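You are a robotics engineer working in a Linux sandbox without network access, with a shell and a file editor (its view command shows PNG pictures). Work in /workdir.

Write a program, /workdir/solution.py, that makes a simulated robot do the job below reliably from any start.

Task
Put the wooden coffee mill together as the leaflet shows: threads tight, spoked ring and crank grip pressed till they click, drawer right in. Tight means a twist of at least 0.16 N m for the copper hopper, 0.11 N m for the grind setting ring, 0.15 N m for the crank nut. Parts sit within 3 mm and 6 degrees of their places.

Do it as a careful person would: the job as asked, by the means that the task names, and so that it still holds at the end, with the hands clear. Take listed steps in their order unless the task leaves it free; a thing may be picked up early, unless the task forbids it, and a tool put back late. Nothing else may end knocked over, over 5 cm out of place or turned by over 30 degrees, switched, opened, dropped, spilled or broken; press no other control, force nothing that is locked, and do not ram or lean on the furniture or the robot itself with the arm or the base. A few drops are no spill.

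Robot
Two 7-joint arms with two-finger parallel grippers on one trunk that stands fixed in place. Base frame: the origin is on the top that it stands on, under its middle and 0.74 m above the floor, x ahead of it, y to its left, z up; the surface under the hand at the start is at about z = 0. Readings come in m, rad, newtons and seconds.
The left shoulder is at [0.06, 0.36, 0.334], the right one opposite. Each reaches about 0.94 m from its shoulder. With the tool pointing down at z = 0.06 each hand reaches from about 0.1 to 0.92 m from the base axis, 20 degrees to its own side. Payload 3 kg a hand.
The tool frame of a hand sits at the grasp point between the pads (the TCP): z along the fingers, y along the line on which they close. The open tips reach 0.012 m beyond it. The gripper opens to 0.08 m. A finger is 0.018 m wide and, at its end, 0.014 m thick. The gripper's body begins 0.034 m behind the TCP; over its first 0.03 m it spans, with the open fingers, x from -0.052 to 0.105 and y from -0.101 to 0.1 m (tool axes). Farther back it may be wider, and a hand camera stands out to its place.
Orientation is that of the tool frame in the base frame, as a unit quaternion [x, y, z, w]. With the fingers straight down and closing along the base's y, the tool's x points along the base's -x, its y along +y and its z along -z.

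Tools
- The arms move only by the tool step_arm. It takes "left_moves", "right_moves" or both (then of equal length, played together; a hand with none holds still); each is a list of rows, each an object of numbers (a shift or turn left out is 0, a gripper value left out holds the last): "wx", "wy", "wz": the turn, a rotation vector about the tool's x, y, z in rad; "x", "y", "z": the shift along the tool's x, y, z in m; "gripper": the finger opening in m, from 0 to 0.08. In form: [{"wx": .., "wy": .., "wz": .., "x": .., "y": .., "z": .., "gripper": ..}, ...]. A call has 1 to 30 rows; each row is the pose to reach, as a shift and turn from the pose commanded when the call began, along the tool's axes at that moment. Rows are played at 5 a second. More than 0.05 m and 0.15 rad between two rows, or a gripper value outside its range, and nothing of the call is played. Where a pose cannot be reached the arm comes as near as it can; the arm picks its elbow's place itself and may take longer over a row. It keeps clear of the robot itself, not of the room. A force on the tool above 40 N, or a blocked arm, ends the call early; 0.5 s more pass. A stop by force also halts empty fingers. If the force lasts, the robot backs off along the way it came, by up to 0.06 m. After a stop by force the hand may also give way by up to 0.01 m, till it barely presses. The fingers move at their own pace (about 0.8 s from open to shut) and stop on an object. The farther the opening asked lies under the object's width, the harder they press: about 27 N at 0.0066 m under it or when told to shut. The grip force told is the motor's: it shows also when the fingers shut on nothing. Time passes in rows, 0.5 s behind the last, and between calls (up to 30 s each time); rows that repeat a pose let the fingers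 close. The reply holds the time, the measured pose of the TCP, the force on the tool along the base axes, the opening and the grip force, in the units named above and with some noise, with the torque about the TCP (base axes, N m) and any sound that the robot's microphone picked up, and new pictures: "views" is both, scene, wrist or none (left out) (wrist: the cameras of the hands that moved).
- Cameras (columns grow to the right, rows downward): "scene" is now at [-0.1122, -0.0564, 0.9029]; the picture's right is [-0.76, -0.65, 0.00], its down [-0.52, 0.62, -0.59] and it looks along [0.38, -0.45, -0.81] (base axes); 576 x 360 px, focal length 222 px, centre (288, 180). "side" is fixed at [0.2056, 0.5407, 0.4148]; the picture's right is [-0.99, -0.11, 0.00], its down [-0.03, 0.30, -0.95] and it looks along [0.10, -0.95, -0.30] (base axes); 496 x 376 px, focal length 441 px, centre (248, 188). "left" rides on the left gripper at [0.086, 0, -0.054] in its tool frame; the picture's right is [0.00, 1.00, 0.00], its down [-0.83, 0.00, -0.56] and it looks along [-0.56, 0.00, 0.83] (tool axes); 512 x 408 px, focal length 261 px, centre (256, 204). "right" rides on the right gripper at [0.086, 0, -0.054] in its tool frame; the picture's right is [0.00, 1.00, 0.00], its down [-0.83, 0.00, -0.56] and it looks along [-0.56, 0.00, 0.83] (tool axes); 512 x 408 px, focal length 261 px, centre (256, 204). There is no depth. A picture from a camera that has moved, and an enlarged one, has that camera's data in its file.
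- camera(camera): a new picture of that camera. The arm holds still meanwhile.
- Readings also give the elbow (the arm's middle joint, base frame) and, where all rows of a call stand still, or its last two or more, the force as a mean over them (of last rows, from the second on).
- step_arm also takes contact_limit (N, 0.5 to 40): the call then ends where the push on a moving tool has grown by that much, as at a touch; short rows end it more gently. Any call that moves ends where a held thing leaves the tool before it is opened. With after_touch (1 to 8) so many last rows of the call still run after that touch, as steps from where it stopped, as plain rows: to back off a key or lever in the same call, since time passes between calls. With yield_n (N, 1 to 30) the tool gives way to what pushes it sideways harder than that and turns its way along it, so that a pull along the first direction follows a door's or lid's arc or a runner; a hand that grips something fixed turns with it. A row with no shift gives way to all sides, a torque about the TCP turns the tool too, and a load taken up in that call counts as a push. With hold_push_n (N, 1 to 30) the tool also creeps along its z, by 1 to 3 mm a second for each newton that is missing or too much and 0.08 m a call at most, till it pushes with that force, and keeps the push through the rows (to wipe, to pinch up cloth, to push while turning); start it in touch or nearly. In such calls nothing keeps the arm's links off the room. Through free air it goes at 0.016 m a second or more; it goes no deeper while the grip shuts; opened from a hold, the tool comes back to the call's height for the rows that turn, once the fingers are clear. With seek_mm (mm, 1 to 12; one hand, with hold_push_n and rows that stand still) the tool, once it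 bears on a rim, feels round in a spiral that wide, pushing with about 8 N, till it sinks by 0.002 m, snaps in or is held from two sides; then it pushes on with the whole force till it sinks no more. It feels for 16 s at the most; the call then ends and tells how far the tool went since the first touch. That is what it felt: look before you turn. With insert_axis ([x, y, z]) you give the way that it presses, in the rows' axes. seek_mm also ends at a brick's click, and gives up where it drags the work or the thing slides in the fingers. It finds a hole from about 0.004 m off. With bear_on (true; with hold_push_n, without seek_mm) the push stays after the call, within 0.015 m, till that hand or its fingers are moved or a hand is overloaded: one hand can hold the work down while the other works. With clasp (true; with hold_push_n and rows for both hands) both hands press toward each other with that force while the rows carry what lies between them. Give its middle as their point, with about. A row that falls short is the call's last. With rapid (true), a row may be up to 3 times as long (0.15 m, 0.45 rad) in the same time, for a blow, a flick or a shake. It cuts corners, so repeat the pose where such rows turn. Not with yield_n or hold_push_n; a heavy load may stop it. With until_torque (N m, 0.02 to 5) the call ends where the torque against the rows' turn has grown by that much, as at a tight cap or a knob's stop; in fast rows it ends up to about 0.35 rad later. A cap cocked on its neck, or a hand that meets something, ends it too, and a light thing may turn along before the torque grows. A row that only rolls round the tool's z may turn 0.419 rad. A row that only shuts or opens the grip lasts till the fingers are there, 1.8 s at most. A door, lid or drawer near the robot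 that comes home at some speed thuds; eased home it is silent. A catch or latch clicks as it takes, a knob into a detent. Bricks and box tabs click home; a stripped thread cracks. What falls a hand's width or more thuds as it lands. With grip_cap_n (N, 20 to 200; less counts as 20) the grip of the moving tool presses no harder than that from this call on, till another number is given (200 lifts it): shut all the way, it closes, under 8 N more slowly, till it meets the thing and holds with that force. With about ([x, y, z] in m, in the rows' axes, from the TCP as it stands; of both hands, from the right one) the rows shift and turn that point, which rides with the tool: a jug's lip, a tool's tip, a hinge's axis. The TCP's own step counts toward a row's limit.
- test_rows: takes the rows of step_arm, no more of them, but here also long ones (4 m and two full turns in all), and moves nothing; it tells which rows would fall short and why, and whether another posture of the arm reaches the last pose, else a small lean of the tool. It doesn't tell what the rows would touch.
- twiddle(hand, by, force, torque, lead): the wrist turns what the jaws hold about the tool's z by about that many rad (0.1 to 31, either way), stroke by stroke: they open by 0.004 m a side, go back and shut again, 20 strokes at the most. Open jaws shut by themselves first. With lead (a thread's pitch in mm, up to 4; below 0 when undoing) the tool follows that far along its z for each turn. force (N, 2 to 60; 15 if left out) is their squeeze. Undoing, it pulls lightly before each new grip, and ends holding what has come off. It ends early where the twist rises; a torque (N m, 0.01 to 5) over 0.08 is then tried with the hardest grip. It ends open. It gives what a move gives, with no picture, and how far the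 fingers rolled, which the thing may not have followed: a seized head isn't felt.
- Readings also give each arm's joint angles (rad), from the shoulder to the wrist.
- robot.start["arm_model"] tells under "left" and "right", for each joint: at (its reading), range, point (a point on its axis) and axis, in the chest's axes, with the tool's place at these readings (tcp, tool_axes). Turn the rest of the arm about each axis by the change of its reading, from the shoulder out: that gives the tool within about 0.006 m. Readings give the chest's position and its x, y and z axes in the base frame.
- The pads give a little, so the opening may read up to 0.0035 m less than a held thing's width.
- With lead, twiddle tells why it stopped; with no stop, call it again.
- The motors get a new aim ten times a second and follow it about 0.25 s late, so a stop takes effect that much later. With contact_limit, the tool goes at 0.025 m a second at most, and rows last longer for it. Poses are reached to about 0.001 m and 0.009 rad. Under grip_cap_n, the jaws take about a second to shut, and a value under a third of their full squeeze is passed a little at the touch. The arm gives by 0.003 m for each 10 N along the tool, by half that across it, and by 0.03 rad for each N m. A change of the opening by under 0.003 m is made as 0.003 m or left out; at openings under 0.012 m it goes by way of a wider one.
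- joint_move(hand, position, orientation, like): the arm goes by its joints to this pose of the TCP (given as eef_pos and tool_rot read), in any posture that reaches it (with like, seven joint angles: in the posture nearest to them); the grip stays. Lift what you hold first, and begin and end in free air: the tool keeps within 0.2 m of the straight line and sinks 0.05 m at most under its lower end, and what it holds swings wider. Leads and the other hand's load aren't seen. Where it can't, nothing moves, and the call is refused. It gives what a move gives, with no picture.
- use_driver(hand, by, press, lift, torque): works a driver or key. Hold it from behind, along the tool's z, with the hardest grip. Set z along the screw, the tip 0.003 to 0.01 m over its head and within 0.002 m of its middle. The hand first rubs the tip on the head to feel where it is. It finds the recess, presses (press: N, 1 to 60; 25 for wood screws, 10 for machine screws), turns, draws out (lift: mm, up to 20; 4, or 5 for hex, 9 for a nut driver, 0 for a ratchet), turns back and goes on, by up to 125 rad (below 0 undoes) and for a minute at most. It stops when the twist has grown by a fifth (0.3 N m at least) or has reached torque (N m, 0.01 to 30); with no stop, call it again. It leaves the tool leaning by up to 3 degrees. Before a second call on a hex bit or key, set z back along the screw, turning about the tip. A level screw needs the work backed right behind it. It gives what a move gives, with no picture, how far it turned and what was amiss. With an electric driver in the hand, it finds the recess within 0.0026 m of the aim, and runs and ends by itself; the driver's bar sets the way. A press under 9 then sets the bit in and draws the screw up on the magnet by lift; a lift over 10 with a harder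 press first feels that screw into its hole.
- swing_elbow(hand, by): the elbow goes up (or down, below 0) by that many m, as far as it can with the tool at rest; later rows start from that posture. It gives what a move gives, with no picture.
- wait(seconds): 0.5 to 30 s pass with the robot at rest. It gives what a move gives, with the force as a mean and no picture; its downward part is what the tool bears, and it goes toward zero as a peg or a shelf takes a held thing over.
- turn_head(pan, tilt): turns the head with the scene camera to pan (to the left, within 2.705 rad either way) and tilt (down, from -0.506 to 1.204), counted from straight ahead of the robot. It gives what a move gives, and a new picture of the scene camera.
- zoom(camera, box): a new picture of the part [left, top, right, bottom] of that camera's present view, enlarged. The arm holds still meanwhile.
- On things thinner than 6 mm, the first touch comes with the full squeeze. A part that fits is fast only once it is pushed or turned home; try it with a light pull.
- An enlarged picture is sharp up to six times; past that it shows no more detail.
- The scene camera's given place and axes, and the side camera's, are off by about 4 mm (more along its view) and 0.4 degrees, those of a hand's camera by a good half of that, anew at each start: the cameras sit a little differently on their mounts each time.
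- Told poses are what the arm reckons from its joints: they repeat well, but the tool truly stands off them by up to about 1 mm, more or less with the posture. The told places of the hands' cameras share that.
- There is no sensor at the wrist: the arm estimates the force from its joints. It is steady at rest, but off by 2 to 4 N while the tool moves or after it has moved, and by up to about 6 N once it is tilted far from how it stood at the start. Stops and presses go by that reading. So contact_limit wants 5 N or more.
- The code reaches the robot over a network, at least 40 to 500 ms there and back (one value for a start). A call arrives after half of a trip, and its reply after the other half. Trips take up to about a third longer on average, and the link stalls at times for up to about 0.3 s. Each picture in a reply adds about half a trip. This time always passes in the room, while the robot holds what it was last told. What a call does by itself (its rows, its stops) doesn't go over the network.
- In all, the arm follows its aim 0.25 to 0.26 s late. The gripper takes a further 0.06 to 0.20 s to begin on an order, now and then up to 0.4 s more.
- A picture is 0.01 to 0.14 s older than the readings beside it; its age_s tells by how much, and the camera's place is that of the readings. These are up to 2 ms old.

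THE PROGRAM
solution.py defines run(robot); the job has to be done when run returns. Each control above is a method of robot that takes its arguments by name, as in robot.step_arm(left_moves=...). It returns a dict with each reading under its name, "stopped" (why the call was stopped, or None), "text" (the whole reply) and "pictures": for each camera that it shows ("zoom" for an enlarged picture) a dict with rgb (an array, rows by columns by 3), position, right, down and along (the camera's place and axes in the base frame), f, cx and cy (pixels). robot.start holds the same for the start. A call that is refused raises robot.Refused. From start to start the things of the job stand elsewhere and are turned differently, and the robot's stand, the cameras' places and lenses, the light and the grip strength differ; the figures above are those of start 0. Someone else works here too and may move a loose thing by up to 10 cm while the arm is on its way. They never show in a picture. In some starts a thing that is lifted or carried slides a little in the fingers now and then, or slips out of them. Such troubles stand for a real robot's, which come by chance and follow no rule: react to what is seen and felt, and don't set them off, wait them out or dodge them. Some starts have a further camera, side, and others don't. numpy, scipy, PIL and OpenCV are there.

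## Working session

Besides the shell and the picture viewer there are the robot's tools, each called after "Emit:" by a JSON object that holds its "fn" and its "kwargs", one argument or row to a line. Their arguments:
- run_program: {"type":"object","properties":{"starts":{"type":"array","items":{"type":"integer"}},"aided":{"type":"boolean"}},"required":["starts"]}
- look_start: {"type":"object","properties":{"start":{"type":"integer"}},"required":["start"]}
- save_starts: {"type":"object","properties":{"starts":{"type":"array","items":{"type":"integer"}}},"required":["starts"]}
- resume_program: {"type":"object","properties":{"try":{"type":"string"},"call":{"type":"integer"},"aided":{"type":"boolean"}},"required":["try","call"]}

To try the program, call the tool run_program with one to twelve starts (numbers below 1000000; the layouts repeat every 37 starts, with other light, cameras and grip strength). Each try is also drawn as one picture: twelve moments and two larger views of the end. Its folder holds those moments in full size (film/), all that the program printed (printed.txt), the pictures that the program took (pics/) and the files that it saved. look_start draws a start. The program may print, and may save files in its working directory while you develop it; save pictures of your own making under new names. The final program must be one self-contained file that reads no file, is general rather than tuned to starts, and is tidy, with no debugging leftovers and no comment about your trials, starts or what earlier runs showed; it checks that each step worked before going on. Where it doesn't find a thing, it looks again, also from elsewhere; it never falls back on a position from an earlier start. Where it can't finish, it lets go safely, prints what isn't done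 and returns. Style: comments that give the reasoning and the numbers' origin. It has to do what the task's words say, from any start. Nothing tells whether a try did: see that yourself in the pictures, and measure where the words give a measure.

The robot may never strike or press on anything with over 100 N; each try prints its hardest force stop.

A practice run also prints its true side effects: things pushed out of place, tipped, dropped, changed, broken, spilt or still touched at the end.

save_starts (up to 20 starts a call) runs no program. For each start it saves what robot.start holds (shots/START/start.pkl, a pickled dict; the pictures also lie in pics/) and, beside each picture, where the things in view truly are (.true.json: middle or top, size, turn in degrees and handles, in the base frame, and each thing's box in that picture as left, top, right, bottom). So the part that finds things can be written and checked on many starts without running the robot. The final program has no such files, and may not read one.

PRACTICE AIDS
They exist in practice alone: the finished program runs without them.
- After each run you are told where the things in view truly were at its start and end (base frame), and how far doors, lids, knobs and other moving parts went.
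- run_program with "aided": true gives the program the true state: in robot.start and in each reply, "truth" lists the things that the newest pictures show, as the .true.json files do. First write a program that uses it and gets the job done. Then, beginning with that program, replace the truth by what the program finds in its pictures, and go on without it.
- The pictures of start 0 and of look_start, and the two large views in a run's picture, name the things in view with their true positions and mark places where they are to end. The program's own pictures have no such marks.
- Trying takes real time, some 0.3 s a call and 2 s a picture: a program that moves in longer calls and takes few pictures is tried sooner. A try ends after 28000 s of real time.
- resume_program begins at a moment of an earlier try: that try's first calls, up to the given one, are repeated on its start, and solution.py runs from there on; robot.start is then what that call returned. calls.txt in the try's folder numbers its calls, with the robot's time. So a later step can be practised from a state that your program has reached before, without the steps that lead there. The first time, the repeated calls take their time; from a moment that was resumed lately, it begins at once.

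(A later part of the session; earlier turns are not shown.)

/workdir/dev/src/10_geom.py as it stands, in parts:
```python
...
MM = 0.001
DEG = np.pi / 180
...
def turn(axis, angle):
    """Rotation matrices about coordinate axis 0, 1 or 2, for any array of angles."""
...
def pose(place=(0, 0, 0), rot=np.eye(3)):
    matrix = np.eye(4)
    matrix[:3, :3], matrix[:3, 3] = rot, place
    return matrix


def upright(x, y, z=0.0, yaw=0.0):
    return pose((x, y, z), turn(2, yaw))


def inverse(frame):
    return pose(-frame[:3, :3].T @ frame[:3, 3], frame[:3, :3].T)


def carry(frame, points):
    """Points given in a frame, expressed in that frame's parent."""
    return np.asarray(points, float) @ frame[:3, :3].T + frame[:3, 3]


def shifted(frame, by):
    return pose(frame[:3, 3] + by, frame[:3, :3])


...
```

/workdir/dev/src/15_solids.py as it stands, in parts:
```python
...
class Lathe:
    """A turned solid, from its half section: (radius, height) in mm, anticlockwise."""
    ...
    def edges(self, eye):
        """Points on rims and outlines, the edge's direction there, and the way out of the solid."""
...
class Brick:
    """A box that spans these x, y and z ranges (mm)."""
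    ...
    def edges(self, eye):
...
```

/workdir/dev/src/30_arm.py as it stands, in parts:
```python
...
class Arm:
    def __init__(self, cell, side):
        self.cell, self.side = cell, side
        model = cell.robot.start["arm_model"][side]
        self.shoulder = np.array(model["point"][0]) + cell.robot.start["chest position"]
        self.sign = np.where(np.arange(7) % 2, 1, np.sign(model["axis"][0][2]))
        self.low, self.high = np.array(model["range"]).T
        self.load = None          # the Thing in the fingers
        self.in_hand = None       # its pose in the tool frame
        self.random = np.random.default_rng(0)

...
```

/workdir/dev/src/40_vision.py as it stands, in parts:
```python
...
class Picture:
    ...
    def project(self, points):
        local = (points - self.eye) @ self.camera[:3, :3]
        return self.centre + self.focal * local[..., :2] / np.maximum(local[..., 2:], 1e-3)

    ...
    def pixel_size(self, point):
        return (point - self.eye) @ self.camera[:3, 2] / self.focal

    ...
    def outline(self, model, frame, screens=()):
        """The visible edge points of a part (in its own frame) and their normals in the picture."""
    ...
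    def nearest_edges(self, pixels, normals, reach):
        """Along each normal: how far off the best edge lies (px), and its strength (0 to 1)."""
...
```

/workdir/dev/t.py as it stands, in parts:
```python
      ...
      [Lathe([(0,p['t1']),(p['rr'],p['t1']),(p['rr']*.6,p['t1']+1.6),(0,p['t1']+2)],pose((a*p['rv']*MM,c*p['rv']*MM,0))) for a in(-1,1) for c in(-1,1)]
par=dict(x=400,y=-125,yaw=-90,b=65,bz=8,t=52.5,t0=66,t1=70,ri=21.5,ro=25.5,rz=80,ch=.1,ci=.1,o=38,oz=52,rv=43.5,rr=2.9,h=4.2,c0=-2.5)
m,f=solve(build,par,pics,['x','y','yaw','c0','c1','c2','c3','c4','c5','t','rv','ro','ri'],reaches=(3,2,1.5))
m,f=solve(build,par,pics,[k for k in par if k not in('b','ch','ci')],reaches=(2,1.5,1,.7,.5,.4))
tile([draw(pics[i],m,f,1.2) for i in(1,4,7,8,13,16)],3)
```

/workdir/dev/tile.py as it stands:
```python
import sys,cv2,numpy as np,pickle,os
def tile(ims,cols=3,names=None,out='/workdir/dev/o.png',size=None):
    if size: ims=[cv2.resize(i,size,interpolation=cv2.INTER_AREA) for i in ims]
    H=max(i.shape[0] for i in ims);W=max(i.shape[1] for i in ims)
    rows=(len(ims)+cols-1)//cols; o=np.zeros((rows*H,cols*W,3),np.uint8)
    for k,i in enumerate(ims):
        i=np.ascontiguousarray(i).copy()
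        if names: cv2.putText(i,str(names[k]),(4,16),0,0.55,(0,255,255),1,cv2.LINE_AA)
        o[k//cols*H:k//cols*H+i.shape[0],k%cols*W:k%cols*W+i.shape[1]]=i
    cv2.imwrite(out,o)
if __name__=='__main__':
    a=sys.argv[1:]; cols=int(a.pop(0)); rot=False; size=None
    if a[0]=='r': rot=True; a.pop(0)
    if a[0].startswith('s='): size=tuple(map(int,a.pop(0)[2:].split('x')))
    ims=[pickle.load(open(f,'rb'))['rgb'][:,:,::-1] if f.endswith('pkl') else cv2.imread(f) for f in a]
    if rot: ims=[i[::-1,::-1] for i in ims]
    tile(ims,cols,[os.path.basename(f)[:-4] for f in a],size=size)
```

View /workdir/dev/o.png

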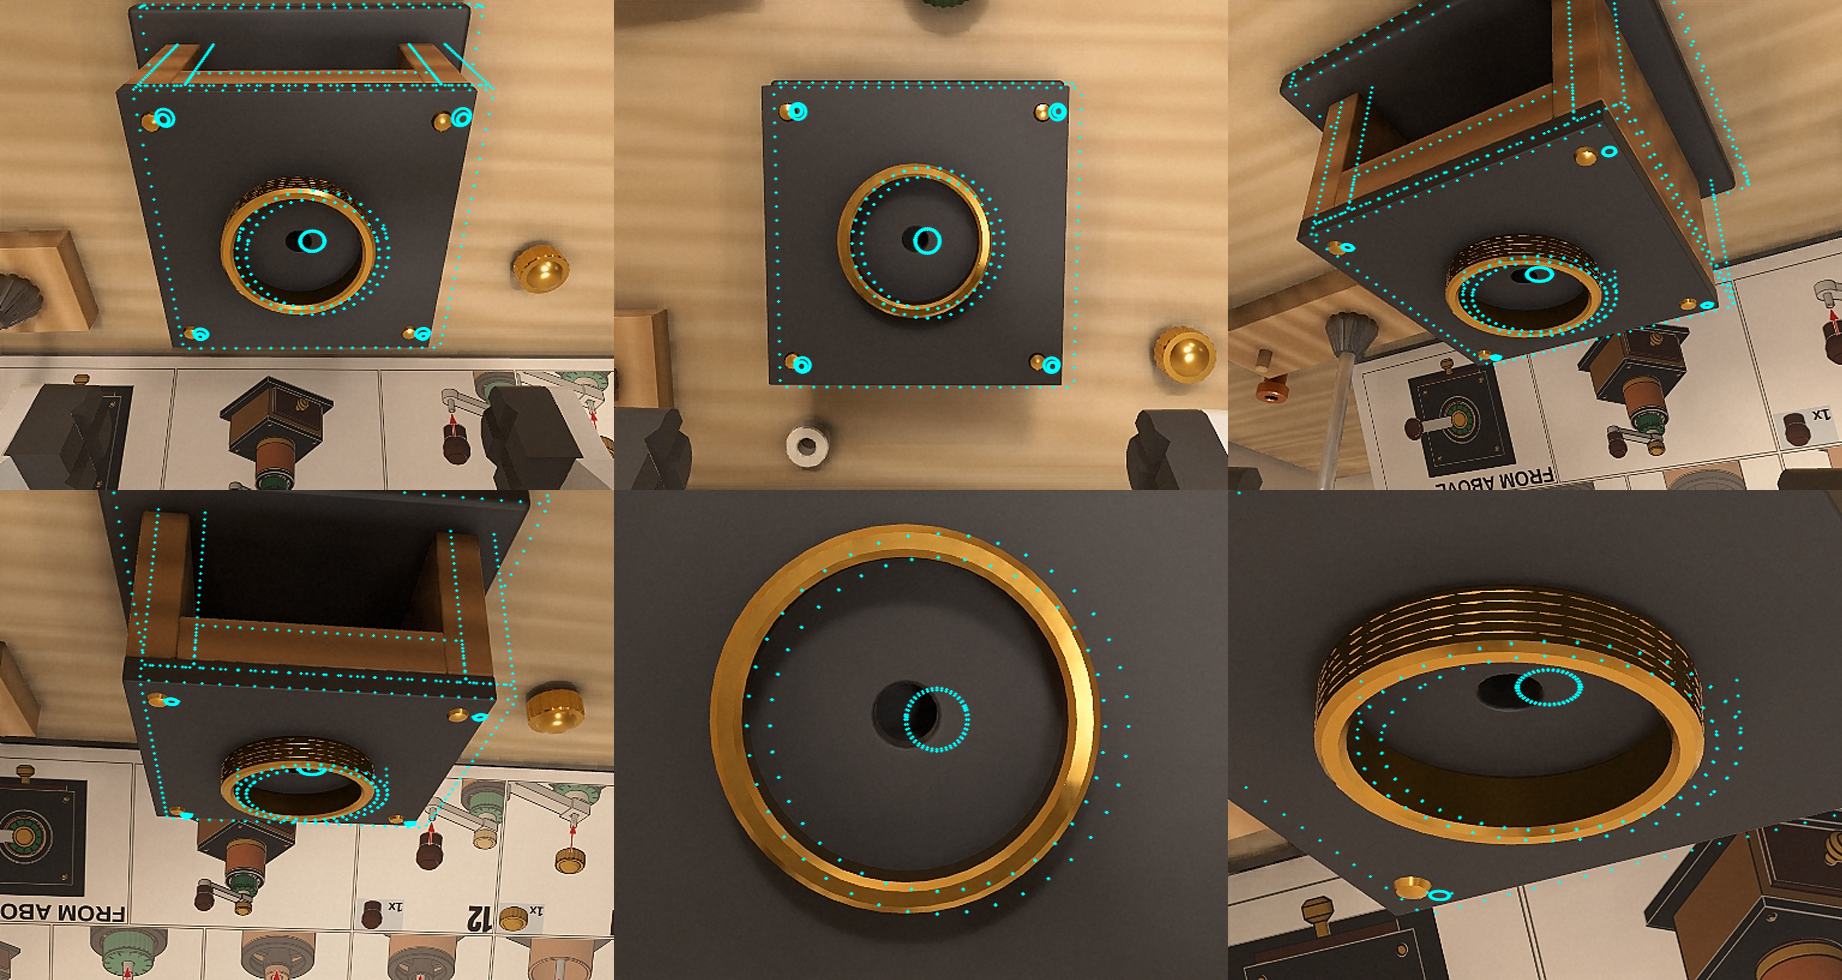

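```bash
cd /workdir; sed -i 's/c0=-2.5)/c0=2.2)/; s/reaches=(3,2,1.5))/reaches=(2,1.5))/; s/reaches=(2,1.5,1,.7,.5,.4)/reaches=(1.5,1,.6,.4)/' dev/t.py; export OMP_NUM_THREADS=1; time python3 dev/t.py
```

```text
x=399.64 y=-126.09 yaw=-89.78 c0=2.10 c1=0.11 c2=-0.86? c3=0.59? c4=0.44? c5=-4.10? t=52.62 rv=43.74 ro=25.35 ri=21.68 | rms 0.340
x=399.53 y=-126.57 yaw=-89.56 bz=9.75? t=52.35 t0=65.78? t1=71.31 ri=21.61 ro=25.59 rz=80.52 o=38.19 oz=52.10? rv=43.76 rr=3.15 h=4.32 c0=1.74 c1=0.19 c2=-1.91? c3=-2.14? c4=2.00? c5=-6.91? | rms 0.138
real	1m11.077s
user	1m9.996s
sys	0m0.412s
```

View /workdir/dev/o.png

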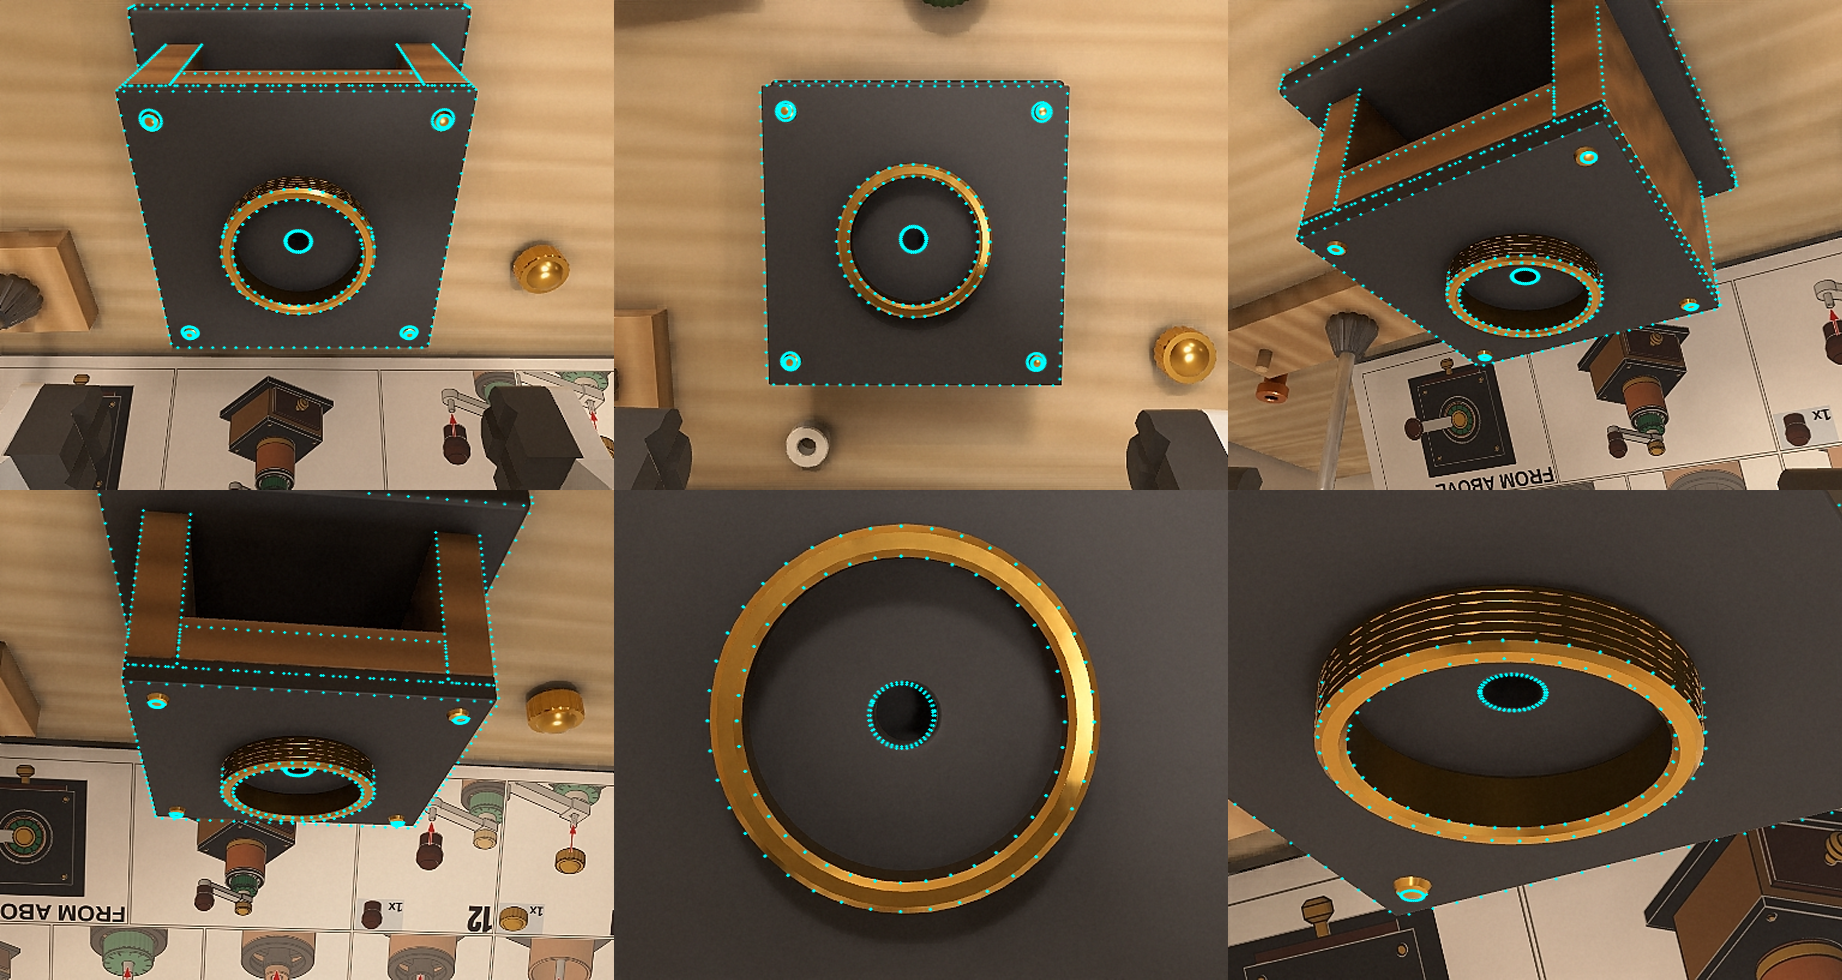

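```bash
cd /workdir; R=runs/008_start19; python3 dev/tile.py 3 r $R/hopper_{0,1,2}.pkl $R/spoked_{0,1,2}.pkl $R/setting_{0,1,2}.pkl; cp dev/o.png dev/o1.png;  python3 dev/tile.py 3 r $R/nut_{0,1,2}.pkl $R/grip_{0,1,2}.pkl $R/burr_{0,1,2}.pkl; cp dev/o.png dev/o2.png; python3 dev/tile.py 3 r $R/bush_{0,1,2}.pkl $R/spacer_{0,1,2}.pkl $R/crank_{0,1,2}.pkl; cp dev/o.png dev/o3.png
```

```text
(no output)
```

View /workdir/dev/o1.png

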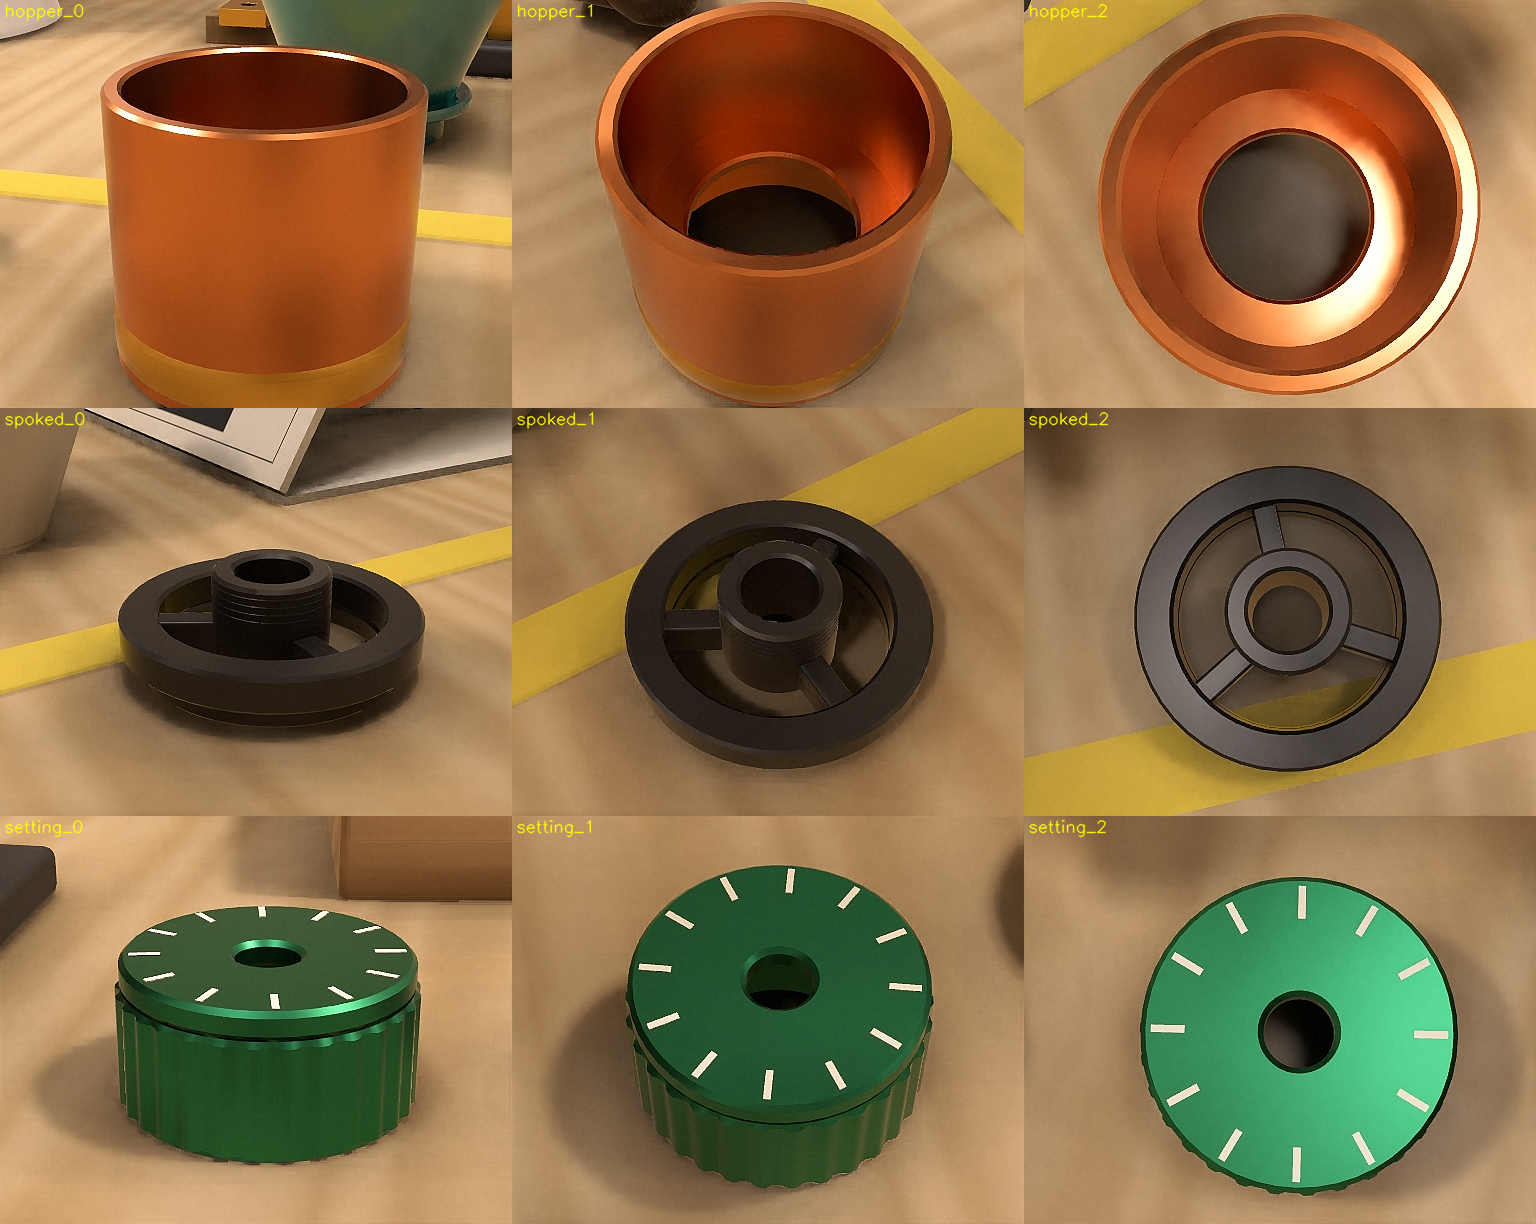

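View /workdir/dev/o2.png

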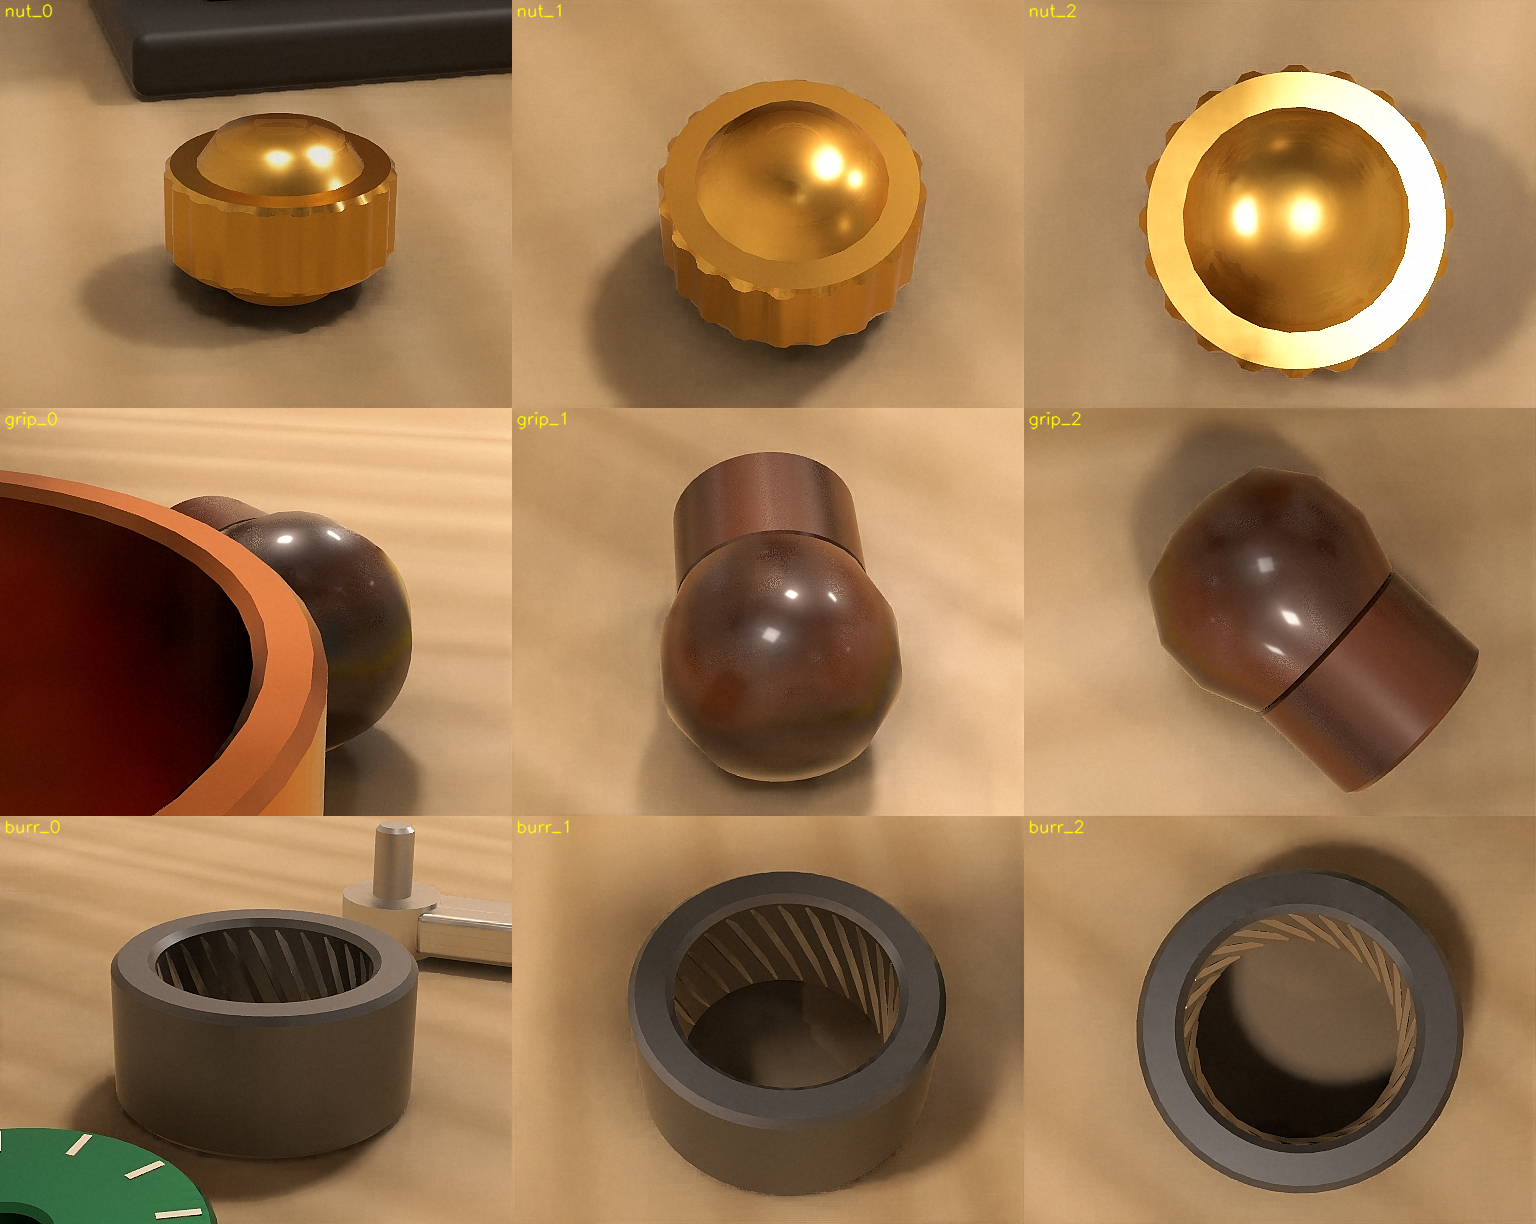

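View /workdir/dev/o3.png

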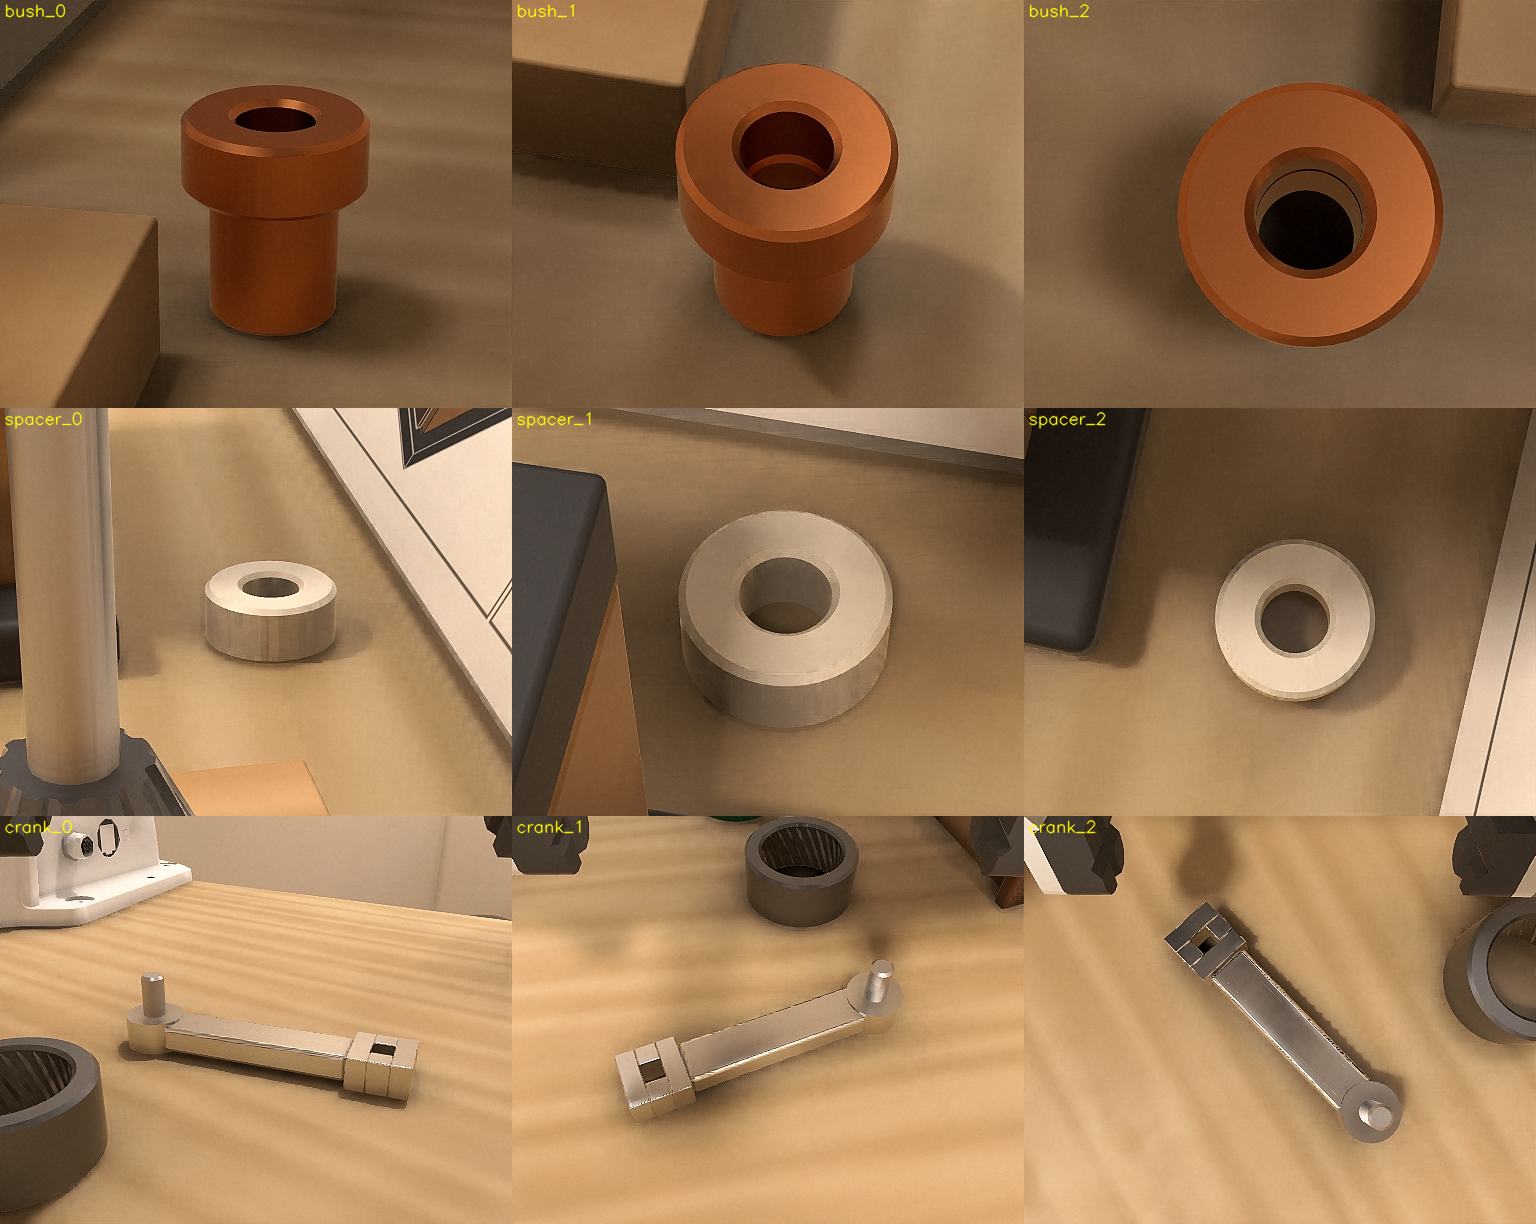

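```bash
cd /workdir; cat > dev/meas.py <<'EOF'
import os
os.environ['OMP_NUM_THREADS']='1'
import pickle,glob,sys
sys.path.insert(0,'/workdir/dev')
from tile import tile
for f in('10_geom','15_solids','40_vision'): exec(open(f'/workdir/dev/src/{f}.py').read())
import types
from scipy.spatial import cKDTree
np.set_printoptions(precision=3,suppress=True,linewidth=170)
def campose(p):
    R=np.c_[p['right'],p['down'],p['along']];u,_,v=np.linalg.svd(R);return pose(p['position'],u@v)
def load(f,fix=np.zeros(6)):
    p=pickle.load(open(f,'rb'));P=Picture(p,campose(p)@pose(fix[:3],Rotation.from_rotvec(fix[3:]).as_matrix()),tool=p['tool']);P.told=campose(p);P.truth=p.get('truth');P.name=f.split('/')[-1];P.view=P.name.split('_')[-1][:-4];return P
def draw(P,model,frame,scale=1,rot=True):
    own,n=P.outline(model,frame);uv=P.project(carry(frame,own));im=cv2.resize(P.rgb[:,:,::-1],None,fx=scale,fy=scale,interpolation=cv2.INTER_CUBIC)
    for u in uv: cv2.circle(im,(int((u[0]*scale-.5)*16),int((u[1]*scale-.5)*16)),14,(255,255,0),-1,cv2.LINE_AA,4)
    return im[::-1,::-1] if rot else im
def solve(build,par,pics,free,sig={},reaches=(3,2,1.2,.8,.5,.4),minpx=2.5,views=0.35):
    """par has x,y (mm), yaw(deg), c0..5 (mm, mrad)"""
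    vs=[f'v{v}{a}' for v in sorted({P.view for P in pics}) for a in 'xyz'] if views else []
    free=list(free)+vs; sig=dict(sig,**{k:views for k in vs})
    def cams(par):
        fix=np.array([par.get(f'c{i}',0) for i in range(6)])*1e-3
        for P in pics: P.camera=shifted(P.told@pose(fix[:3],Rotation.from_rotvec(fix[3:]).as_matrix()),np.array([par.get(f'v{P.view}{a}',0) for a in 'xyz'])*MM)
        return upright(par['x']*MM,par['y']*MM,par.get('z',0)*MM,par.get('yaw',0)*DEG)@pose((0,0,0),turn(1,par.get('tilt',0)*DEG))
    def allpts(solids,frame,P):
        return np.vstack([carry(s.frame,s.edges(carry(inverse(frame@s.frame),P.eye))[0]) for s in solids])
    p0={k:(0 if k in vs else par.get(k,0)) for k in free}
    rigid=set(vs)|{'x','y','z','yaw','tilt'}|{f'c{i}' for i in range(6)}
    for reach in reaches:
      for it in range(2):
        frame=cams(par);model=types.SimpleNamespace(solids=build(par));C=[]
        for P in pics:
            own,n=P.outline(model,frame);uv=P.project(carry(frame,own));px=P.pixel_size(carry(frame,own).mean(0));r=max(minpx,reach*MM/px)
            off,w=P.nearest_edges(uv,n,r);C.append((own,n,uv,off,w/(1+(off/(r*.4))**2)**2,px))
        J=[]
        for k in free:
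            q=dict(par);q[k]=q.get(k,0)+.01;f2=cams(q);col=[];s2=None if k in rigid else build(q)
            for P,(own,n,uv,off,w,px) in zip(pics,C):
                if s2 is None: new,d=own,0
                else: A=allpts(s2,f2,P);d,i=cKDTree(A).query(own);new=A[i]
                col.append(np.where(d<1e-4,((P.project(carry(f2,new))-uv)*n).sum(1)/.01*px/MM,0))
            J.append(np.concatenate(col))
        J=np.array(J).T;r=np.concatenate([c[3]*c[5]/MM for c in C]);w=np.concatenate([c[4]/max(c[5]/MM,.12)**2 for c in C])/4
        pri=np.array([1/sig.get(k,3)**2 for k in free]);H=J.T@(J*w[:,None])+np.diag(pri)
        d=np.linalg.solve(H,J.T@(w*r)-pri*np.array([par.get(k,0)-p0[k] for k in free]))
        for k,v in zip(free,d): par[k]=par.get(k,0)+v
    sd=np.sqrt(np.diag(np.linalg.inv(H)))
    print(' '.join(f'{k}={par[k]:.2f}'+('?' if s>.15 else '') for k,s in zip(free,sd) if k not in vs),'| rms %.3f'%np.sqrt((w*r*r).sum()/w.sum()),'views',np.array([par[k] for k in vs]).round(1))
    return types.SimpleNamespace(solids=build(par)),cams(par)
EOF
cat > dev/t.py <<'EOF'
exec(open('dev/meas.py').read())
pics=[load(f) for f in sorted(glob.glob('runs/008*/mill_?.pkl')+glob.glob('runs/008*/millz_?.pkl'))]
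def build(p):
    b,t=p['b'],p['t']
    return [Brick((-b,b),(-b,b),(0,p['bz'])),Brick((-t,t),(-t,t),(p['t0'],p['t1'])),
      Lathe([(p['ri'],p['t1']),(p['ro'],p['t1']),(p['ro'],p['rz']-p['ch']),(p['ro']-p['ch'],p['rz']),(p['ri']+p['ci'],p['rz']),(p['ri'],p['rz']-p['ci'])]),
      Lathe([(p['h'],p['t1']),(p['h']+.02,p['t1']),(p['h']+.02,p['t1']+.02),(p['h'],p['t1']+.02)]),
      Brick((-t,-p['o']),(-t,t),(p['bz'],p['t0'])),Brick((p['o'],t),(-t,t),(p['bz'],p['t0'])),Brick((-p['o'],p['o']),(-t,t),(p['oz'],p['t0']))]+\
      [Lathe([(0,p['t1']),(p['rr'],p['t1']),(p['rr']*.7,p['t1']+1.4),(0,p['t1']+2)],pose((a*p['rv']*MM,c*p['rv']*MM,0))) for a in(-1,1) for c in(-1,1)]
par=dict(x=399.6,y=-126.3,yaw=-89.7,b=65,bz=8,t=52.3,t0=65,t1=70,ri=21.3,ro=25.8,rz=80,ch=.9,ci=.8,o=38.2,oz=52,rv=43.8,rr=3,h=4.3,c0=2)
cs=[f'c{i}' for i in range(6)]
m,f=solve(build,par,pics,['x','y','yaw']+cs,reaches=(1.5,1),sig={k:10 for k in cs})
m,f=solve(build,par,pics,[k for k in par if k not in('rz',) and k[0]!='v'],reaches=(1,.6,.4),sig={k:10 for k in cs})
tile([draw(pics[i],m,f,1.2) for i in(1,4,7,8,13,16)],3)
EOF
time python3 dev/t.py
```

```text
x=399.70 y=-126.74 yaw=-89.82 c0=2.31? c1=-0.49 c2=-0.45 c3=-2.45? c4=-1.68? c5=-1.64? | rms 0.200 views [ 0.1 -0.  -0.1  0.1 -0.2  0.1  0.1 -0.2 -0.   0.1 -0.2 -0.3  0.5 -0.5 -0.3 -0.2  0.3 -0.   0.2  0.1 -0.5 -0.2  0.5 -0.1 -0.6  0.2  0.4]
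x=399.60 y=-126.90 yaw=-89.68 b=63.91? bz=9.58? t=51.29 t0=63.83? t1=69.94 ri=21.11 ro=25.24 ch=1.00 ci=1.01 o=37.65 oz=51.25? rv=42.72 rr=3.27 h=4.42 c0=2.16? c1=-0.63? c2=2.76? c3=-2.75? c4=-1.04? c5=-4.28? | rms 0.097 views [-0.   0.5  0.5 -0.  -0.3  0.1 -0.1 -0.3 -0.1  0.2 -0.4 -0.1  0.7 -0.7 -0.6 -0.6  0.5 -0.2  0.   0.2 -0.6 -0.2  0.4 -0.2 -0.1  0.1  0.1]
real	0m29.085s
user	0m28.507s
sys	0m0.468s
```

View /workdir/dev/o.png

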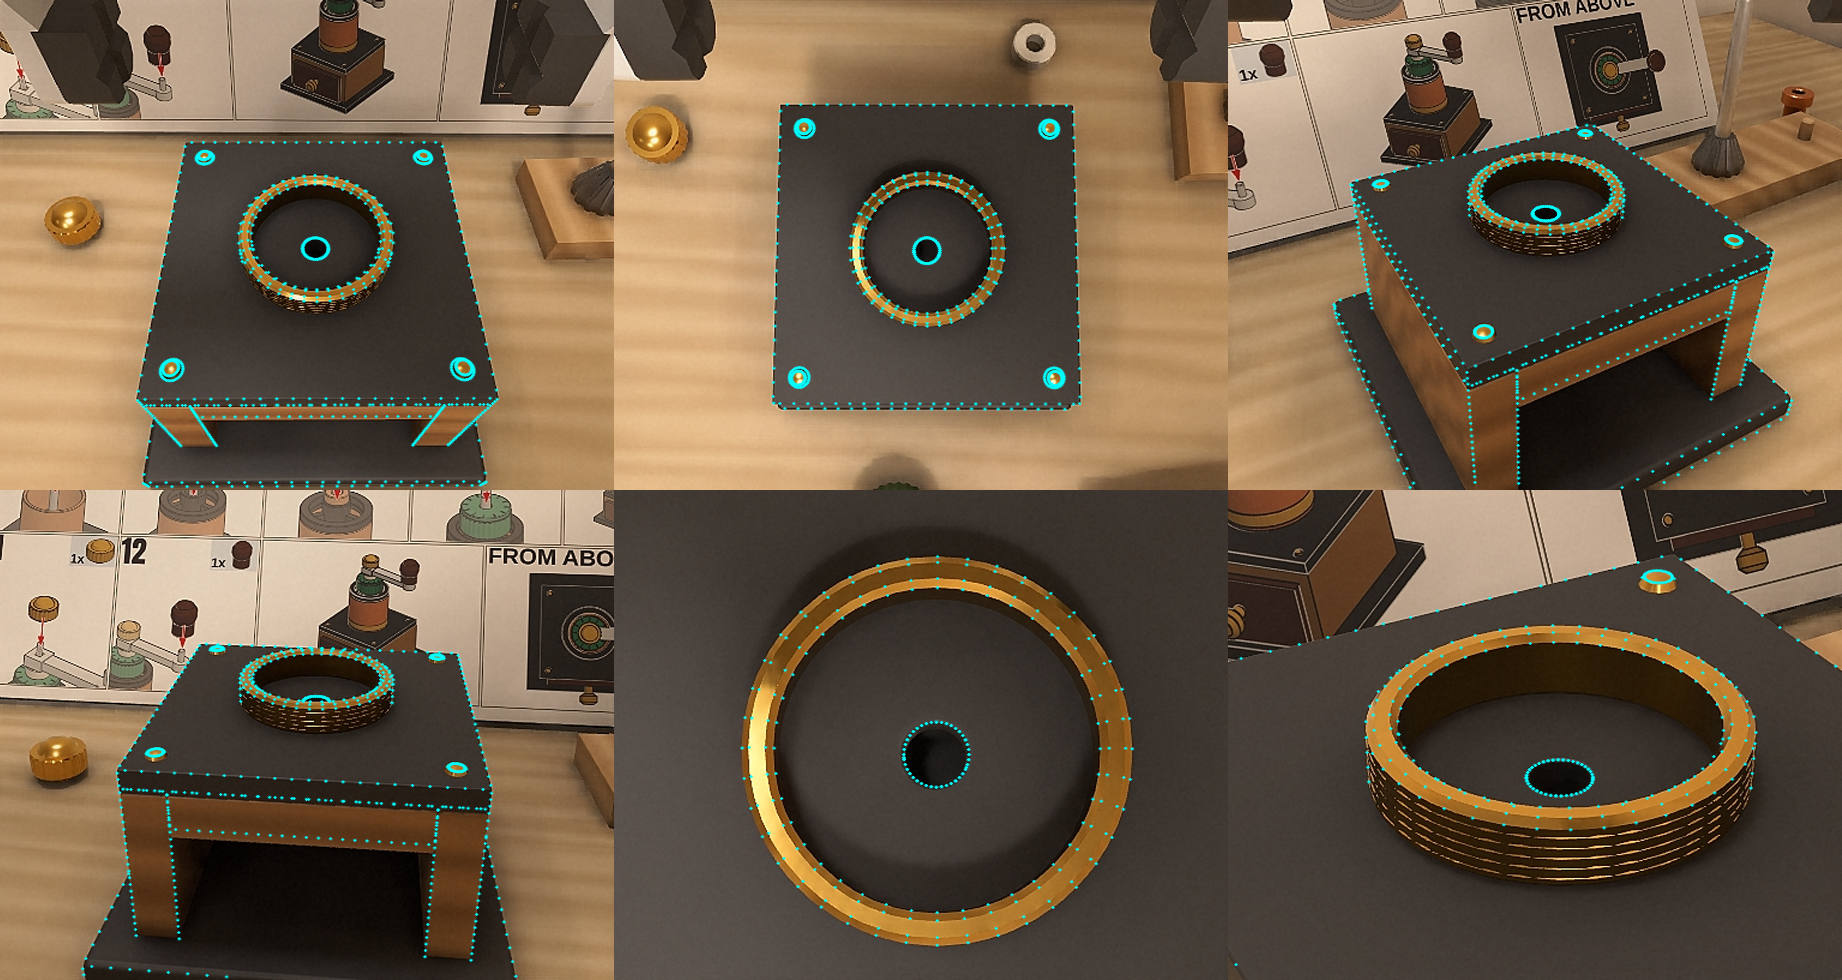

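```bash
cd /workdir; python3 - <<'EOF'
import re
s=open('dev/t.py').read()
s=s.replace("t=52.3,t0=65,t1=70,ri=21.3,ro=25.8,rz=80,ch=.9,ci=.8,o=38.2,oz=52,rv=43.8,rr=3,h=4.3,c0=2","t=52,t0=64,t1=70,ri=21.4,ro=25.6,rz=80,ch=1,ci=1,o=38.2,oz=52,rv=43.3,rr=3.3,h=4.4,c0=2.2,c1=-.6,c2=.5,c3=-2.7,c4=-1,c5=-4").replace("bz=8","bz=10").replace("y=-126.3","y=-126.9").replace("not in('rz',)","not in('rz','t')")
open('dev/t.py','w').write(s)
EOF
python3 dev/t.py
R=runs/008_start19; python3 dev/tile.py 3 r $R/shaft_{0,1,2}.pkl $R/shafttop_{0,1,2}.pkl $R/shaftbot_{0,1,2}.pkl; cp dev/o.png dev/o1.png;  python3 dev/tile.py 3 r $R/drawer_{0,1,2}.pkl $R/crankp_{0,1,2}.pkl $R/crankm_{0,1,2}.pkl; cp dev/o.png dev/o2.png
python3 -c "
import pickle
T=pickle.load(open('runs/008_start19/drawer_0.pkl','rb'))['truth']
for k,t in T.items(): print(k,{a:b for a,b in t.items() if a not in('name','box','boxes')})
"
```

```text
x=399.66 y=-126.95 yaw=-89.70 c0=2.30? c1=-1.01 c2=0.26 c3=-4.91? c4=-1.71? c5=-3.97? | rms 0.153 views [ 0.   0.4  0.4  0.2 -0.4 -0.1  0.  -0.2 -0.3  0.2 -0.4 -0.3  0.6 -0.6 -0.1 -0.5  0.5 -0.3  0.   0.2 -0.2 -0.1  0.4 -0.3 -0.6  0.1  0.2]
x=399.78 y=-126.91 yaw=-89.67 b=64.77 bz=8.78? t0=62.91 t1=70.11 ri=21.45 ro=25.62 ch=0.99 ci=1.00 o=38.17 oz=50.85? rv=43.26 rr=3.33 h=4.51 c0=2.20? c1=-1.15? c2=0.13 c3=-5.89? c4=-1.17? c5=-4.28? | rms 0.105 views [ 0.2  0.4  0.3  0.3 -0.3 -0.2  0.1 -0.2 -0.3  0.3 -0.4 -0.3  0.8 -0.7 -0.4 -0.5  0.7 -0.6 -0.4 -0.2  0.1 -0.2  0.6 -0.2 -0.6  0.1  0.1]
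mill {'centre': [0.414, -0.124, 0.04], 'size': [0.13, 0.13, 0.08], 'yaw': -88.0, 'tilt': 0, 'foot_top_z': [0.0, 0.08]}
drawer {'centre': [0.231, -0.241, 0.022], 'size': [0.088, 0.114, 0.044], 'yaw': -81.0, 'tilt': 0, 'foot_top_z': [0.0, 0.044]}
burr {'centre': [0.213, -0.128, 0.01], 'size': [0.042, 0.042, 0.02], 'yaw': -110.0, 'tilt': 0, 'foot_top_z': [0.0, 0.02]}
shaft {'centre': [0.469, -0.273, 0.066], 'size': [0.028, 0.028, 0.125], 'yaw': -88.0, 'tilt': 0, 'foot_top_z': [0.004, 0.129]}
bush {'centre': [0.514, -0.381, 0.012], 'size': [0.02, 0.019, 0.023], 'yaw': 107.0, 'tilt': 0, 'foot_top_z': [0.0, 0.023]}
spacer {'centre': [0.504, -0.177, 0.004], 'size': [0.02, 0.019, 0.009], 'yaw': 96.0, 'tilt': 0, 'foot_top_z': [0.0, 0.009]}
crank {'centre': [0.144, -0.103, 0.012], 'size': [0.09, 0.018, 0.023], 'yaw': -78.0, 'tilt': 0, 'foot_top_z': [0.0, 0.023]}
hopper {'centre': [0.303, 0.1, 0.028], 'size': [0.059, 0.059, 0.055], 'yaw': 143.0, 'tilt': 0, 'foot_top_z': [0.0, 0.055]}
spoked {'centre': [0.468, 0.141, 0.01], 'size': [0.059, 0.059, 0.02], 'yaw': 149.0, 'tilt': 0, 'foot_top_z': [0.0, 0.02]}
setting {'centre': [0.282, -0.114, 0.01], 'size': [0.04, 0.038, 0.02], 'yaw': -78.0, 'tilt': 0, 'foot_top_z': [0.0, 0.02]}
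nut {'centre': [0.458, -0.002, 0.009], 'size': [0.025, 0.024, 0.018], 'yaw': -65.0, 'tilt': 0, 'foot_top_z': [0.0, 0.019]}
grip {'centre': [0.206, 0.114, 0.014], 'size': [0.029, 0.029, 0.037], 'yaw': 135.0, 'tilt': 84, 'foot_top_z': [-0.008, 0.036]}
leaflet {'centre': [0.624, -0.12, 0.133], 'size': [0.42, 0.193, 0.265], 'yaw': -90.0, 'tilt': 0, 'foot_top_z': [0.0, 0.265]}
holder {'centre': [0.471, -0.307, 0.014], 'size': [0.13, 0.056, 0.028], 'yaw': -88.0, 'tilt': 0, 'foot_top_z': [0.0, 0.028]}
```

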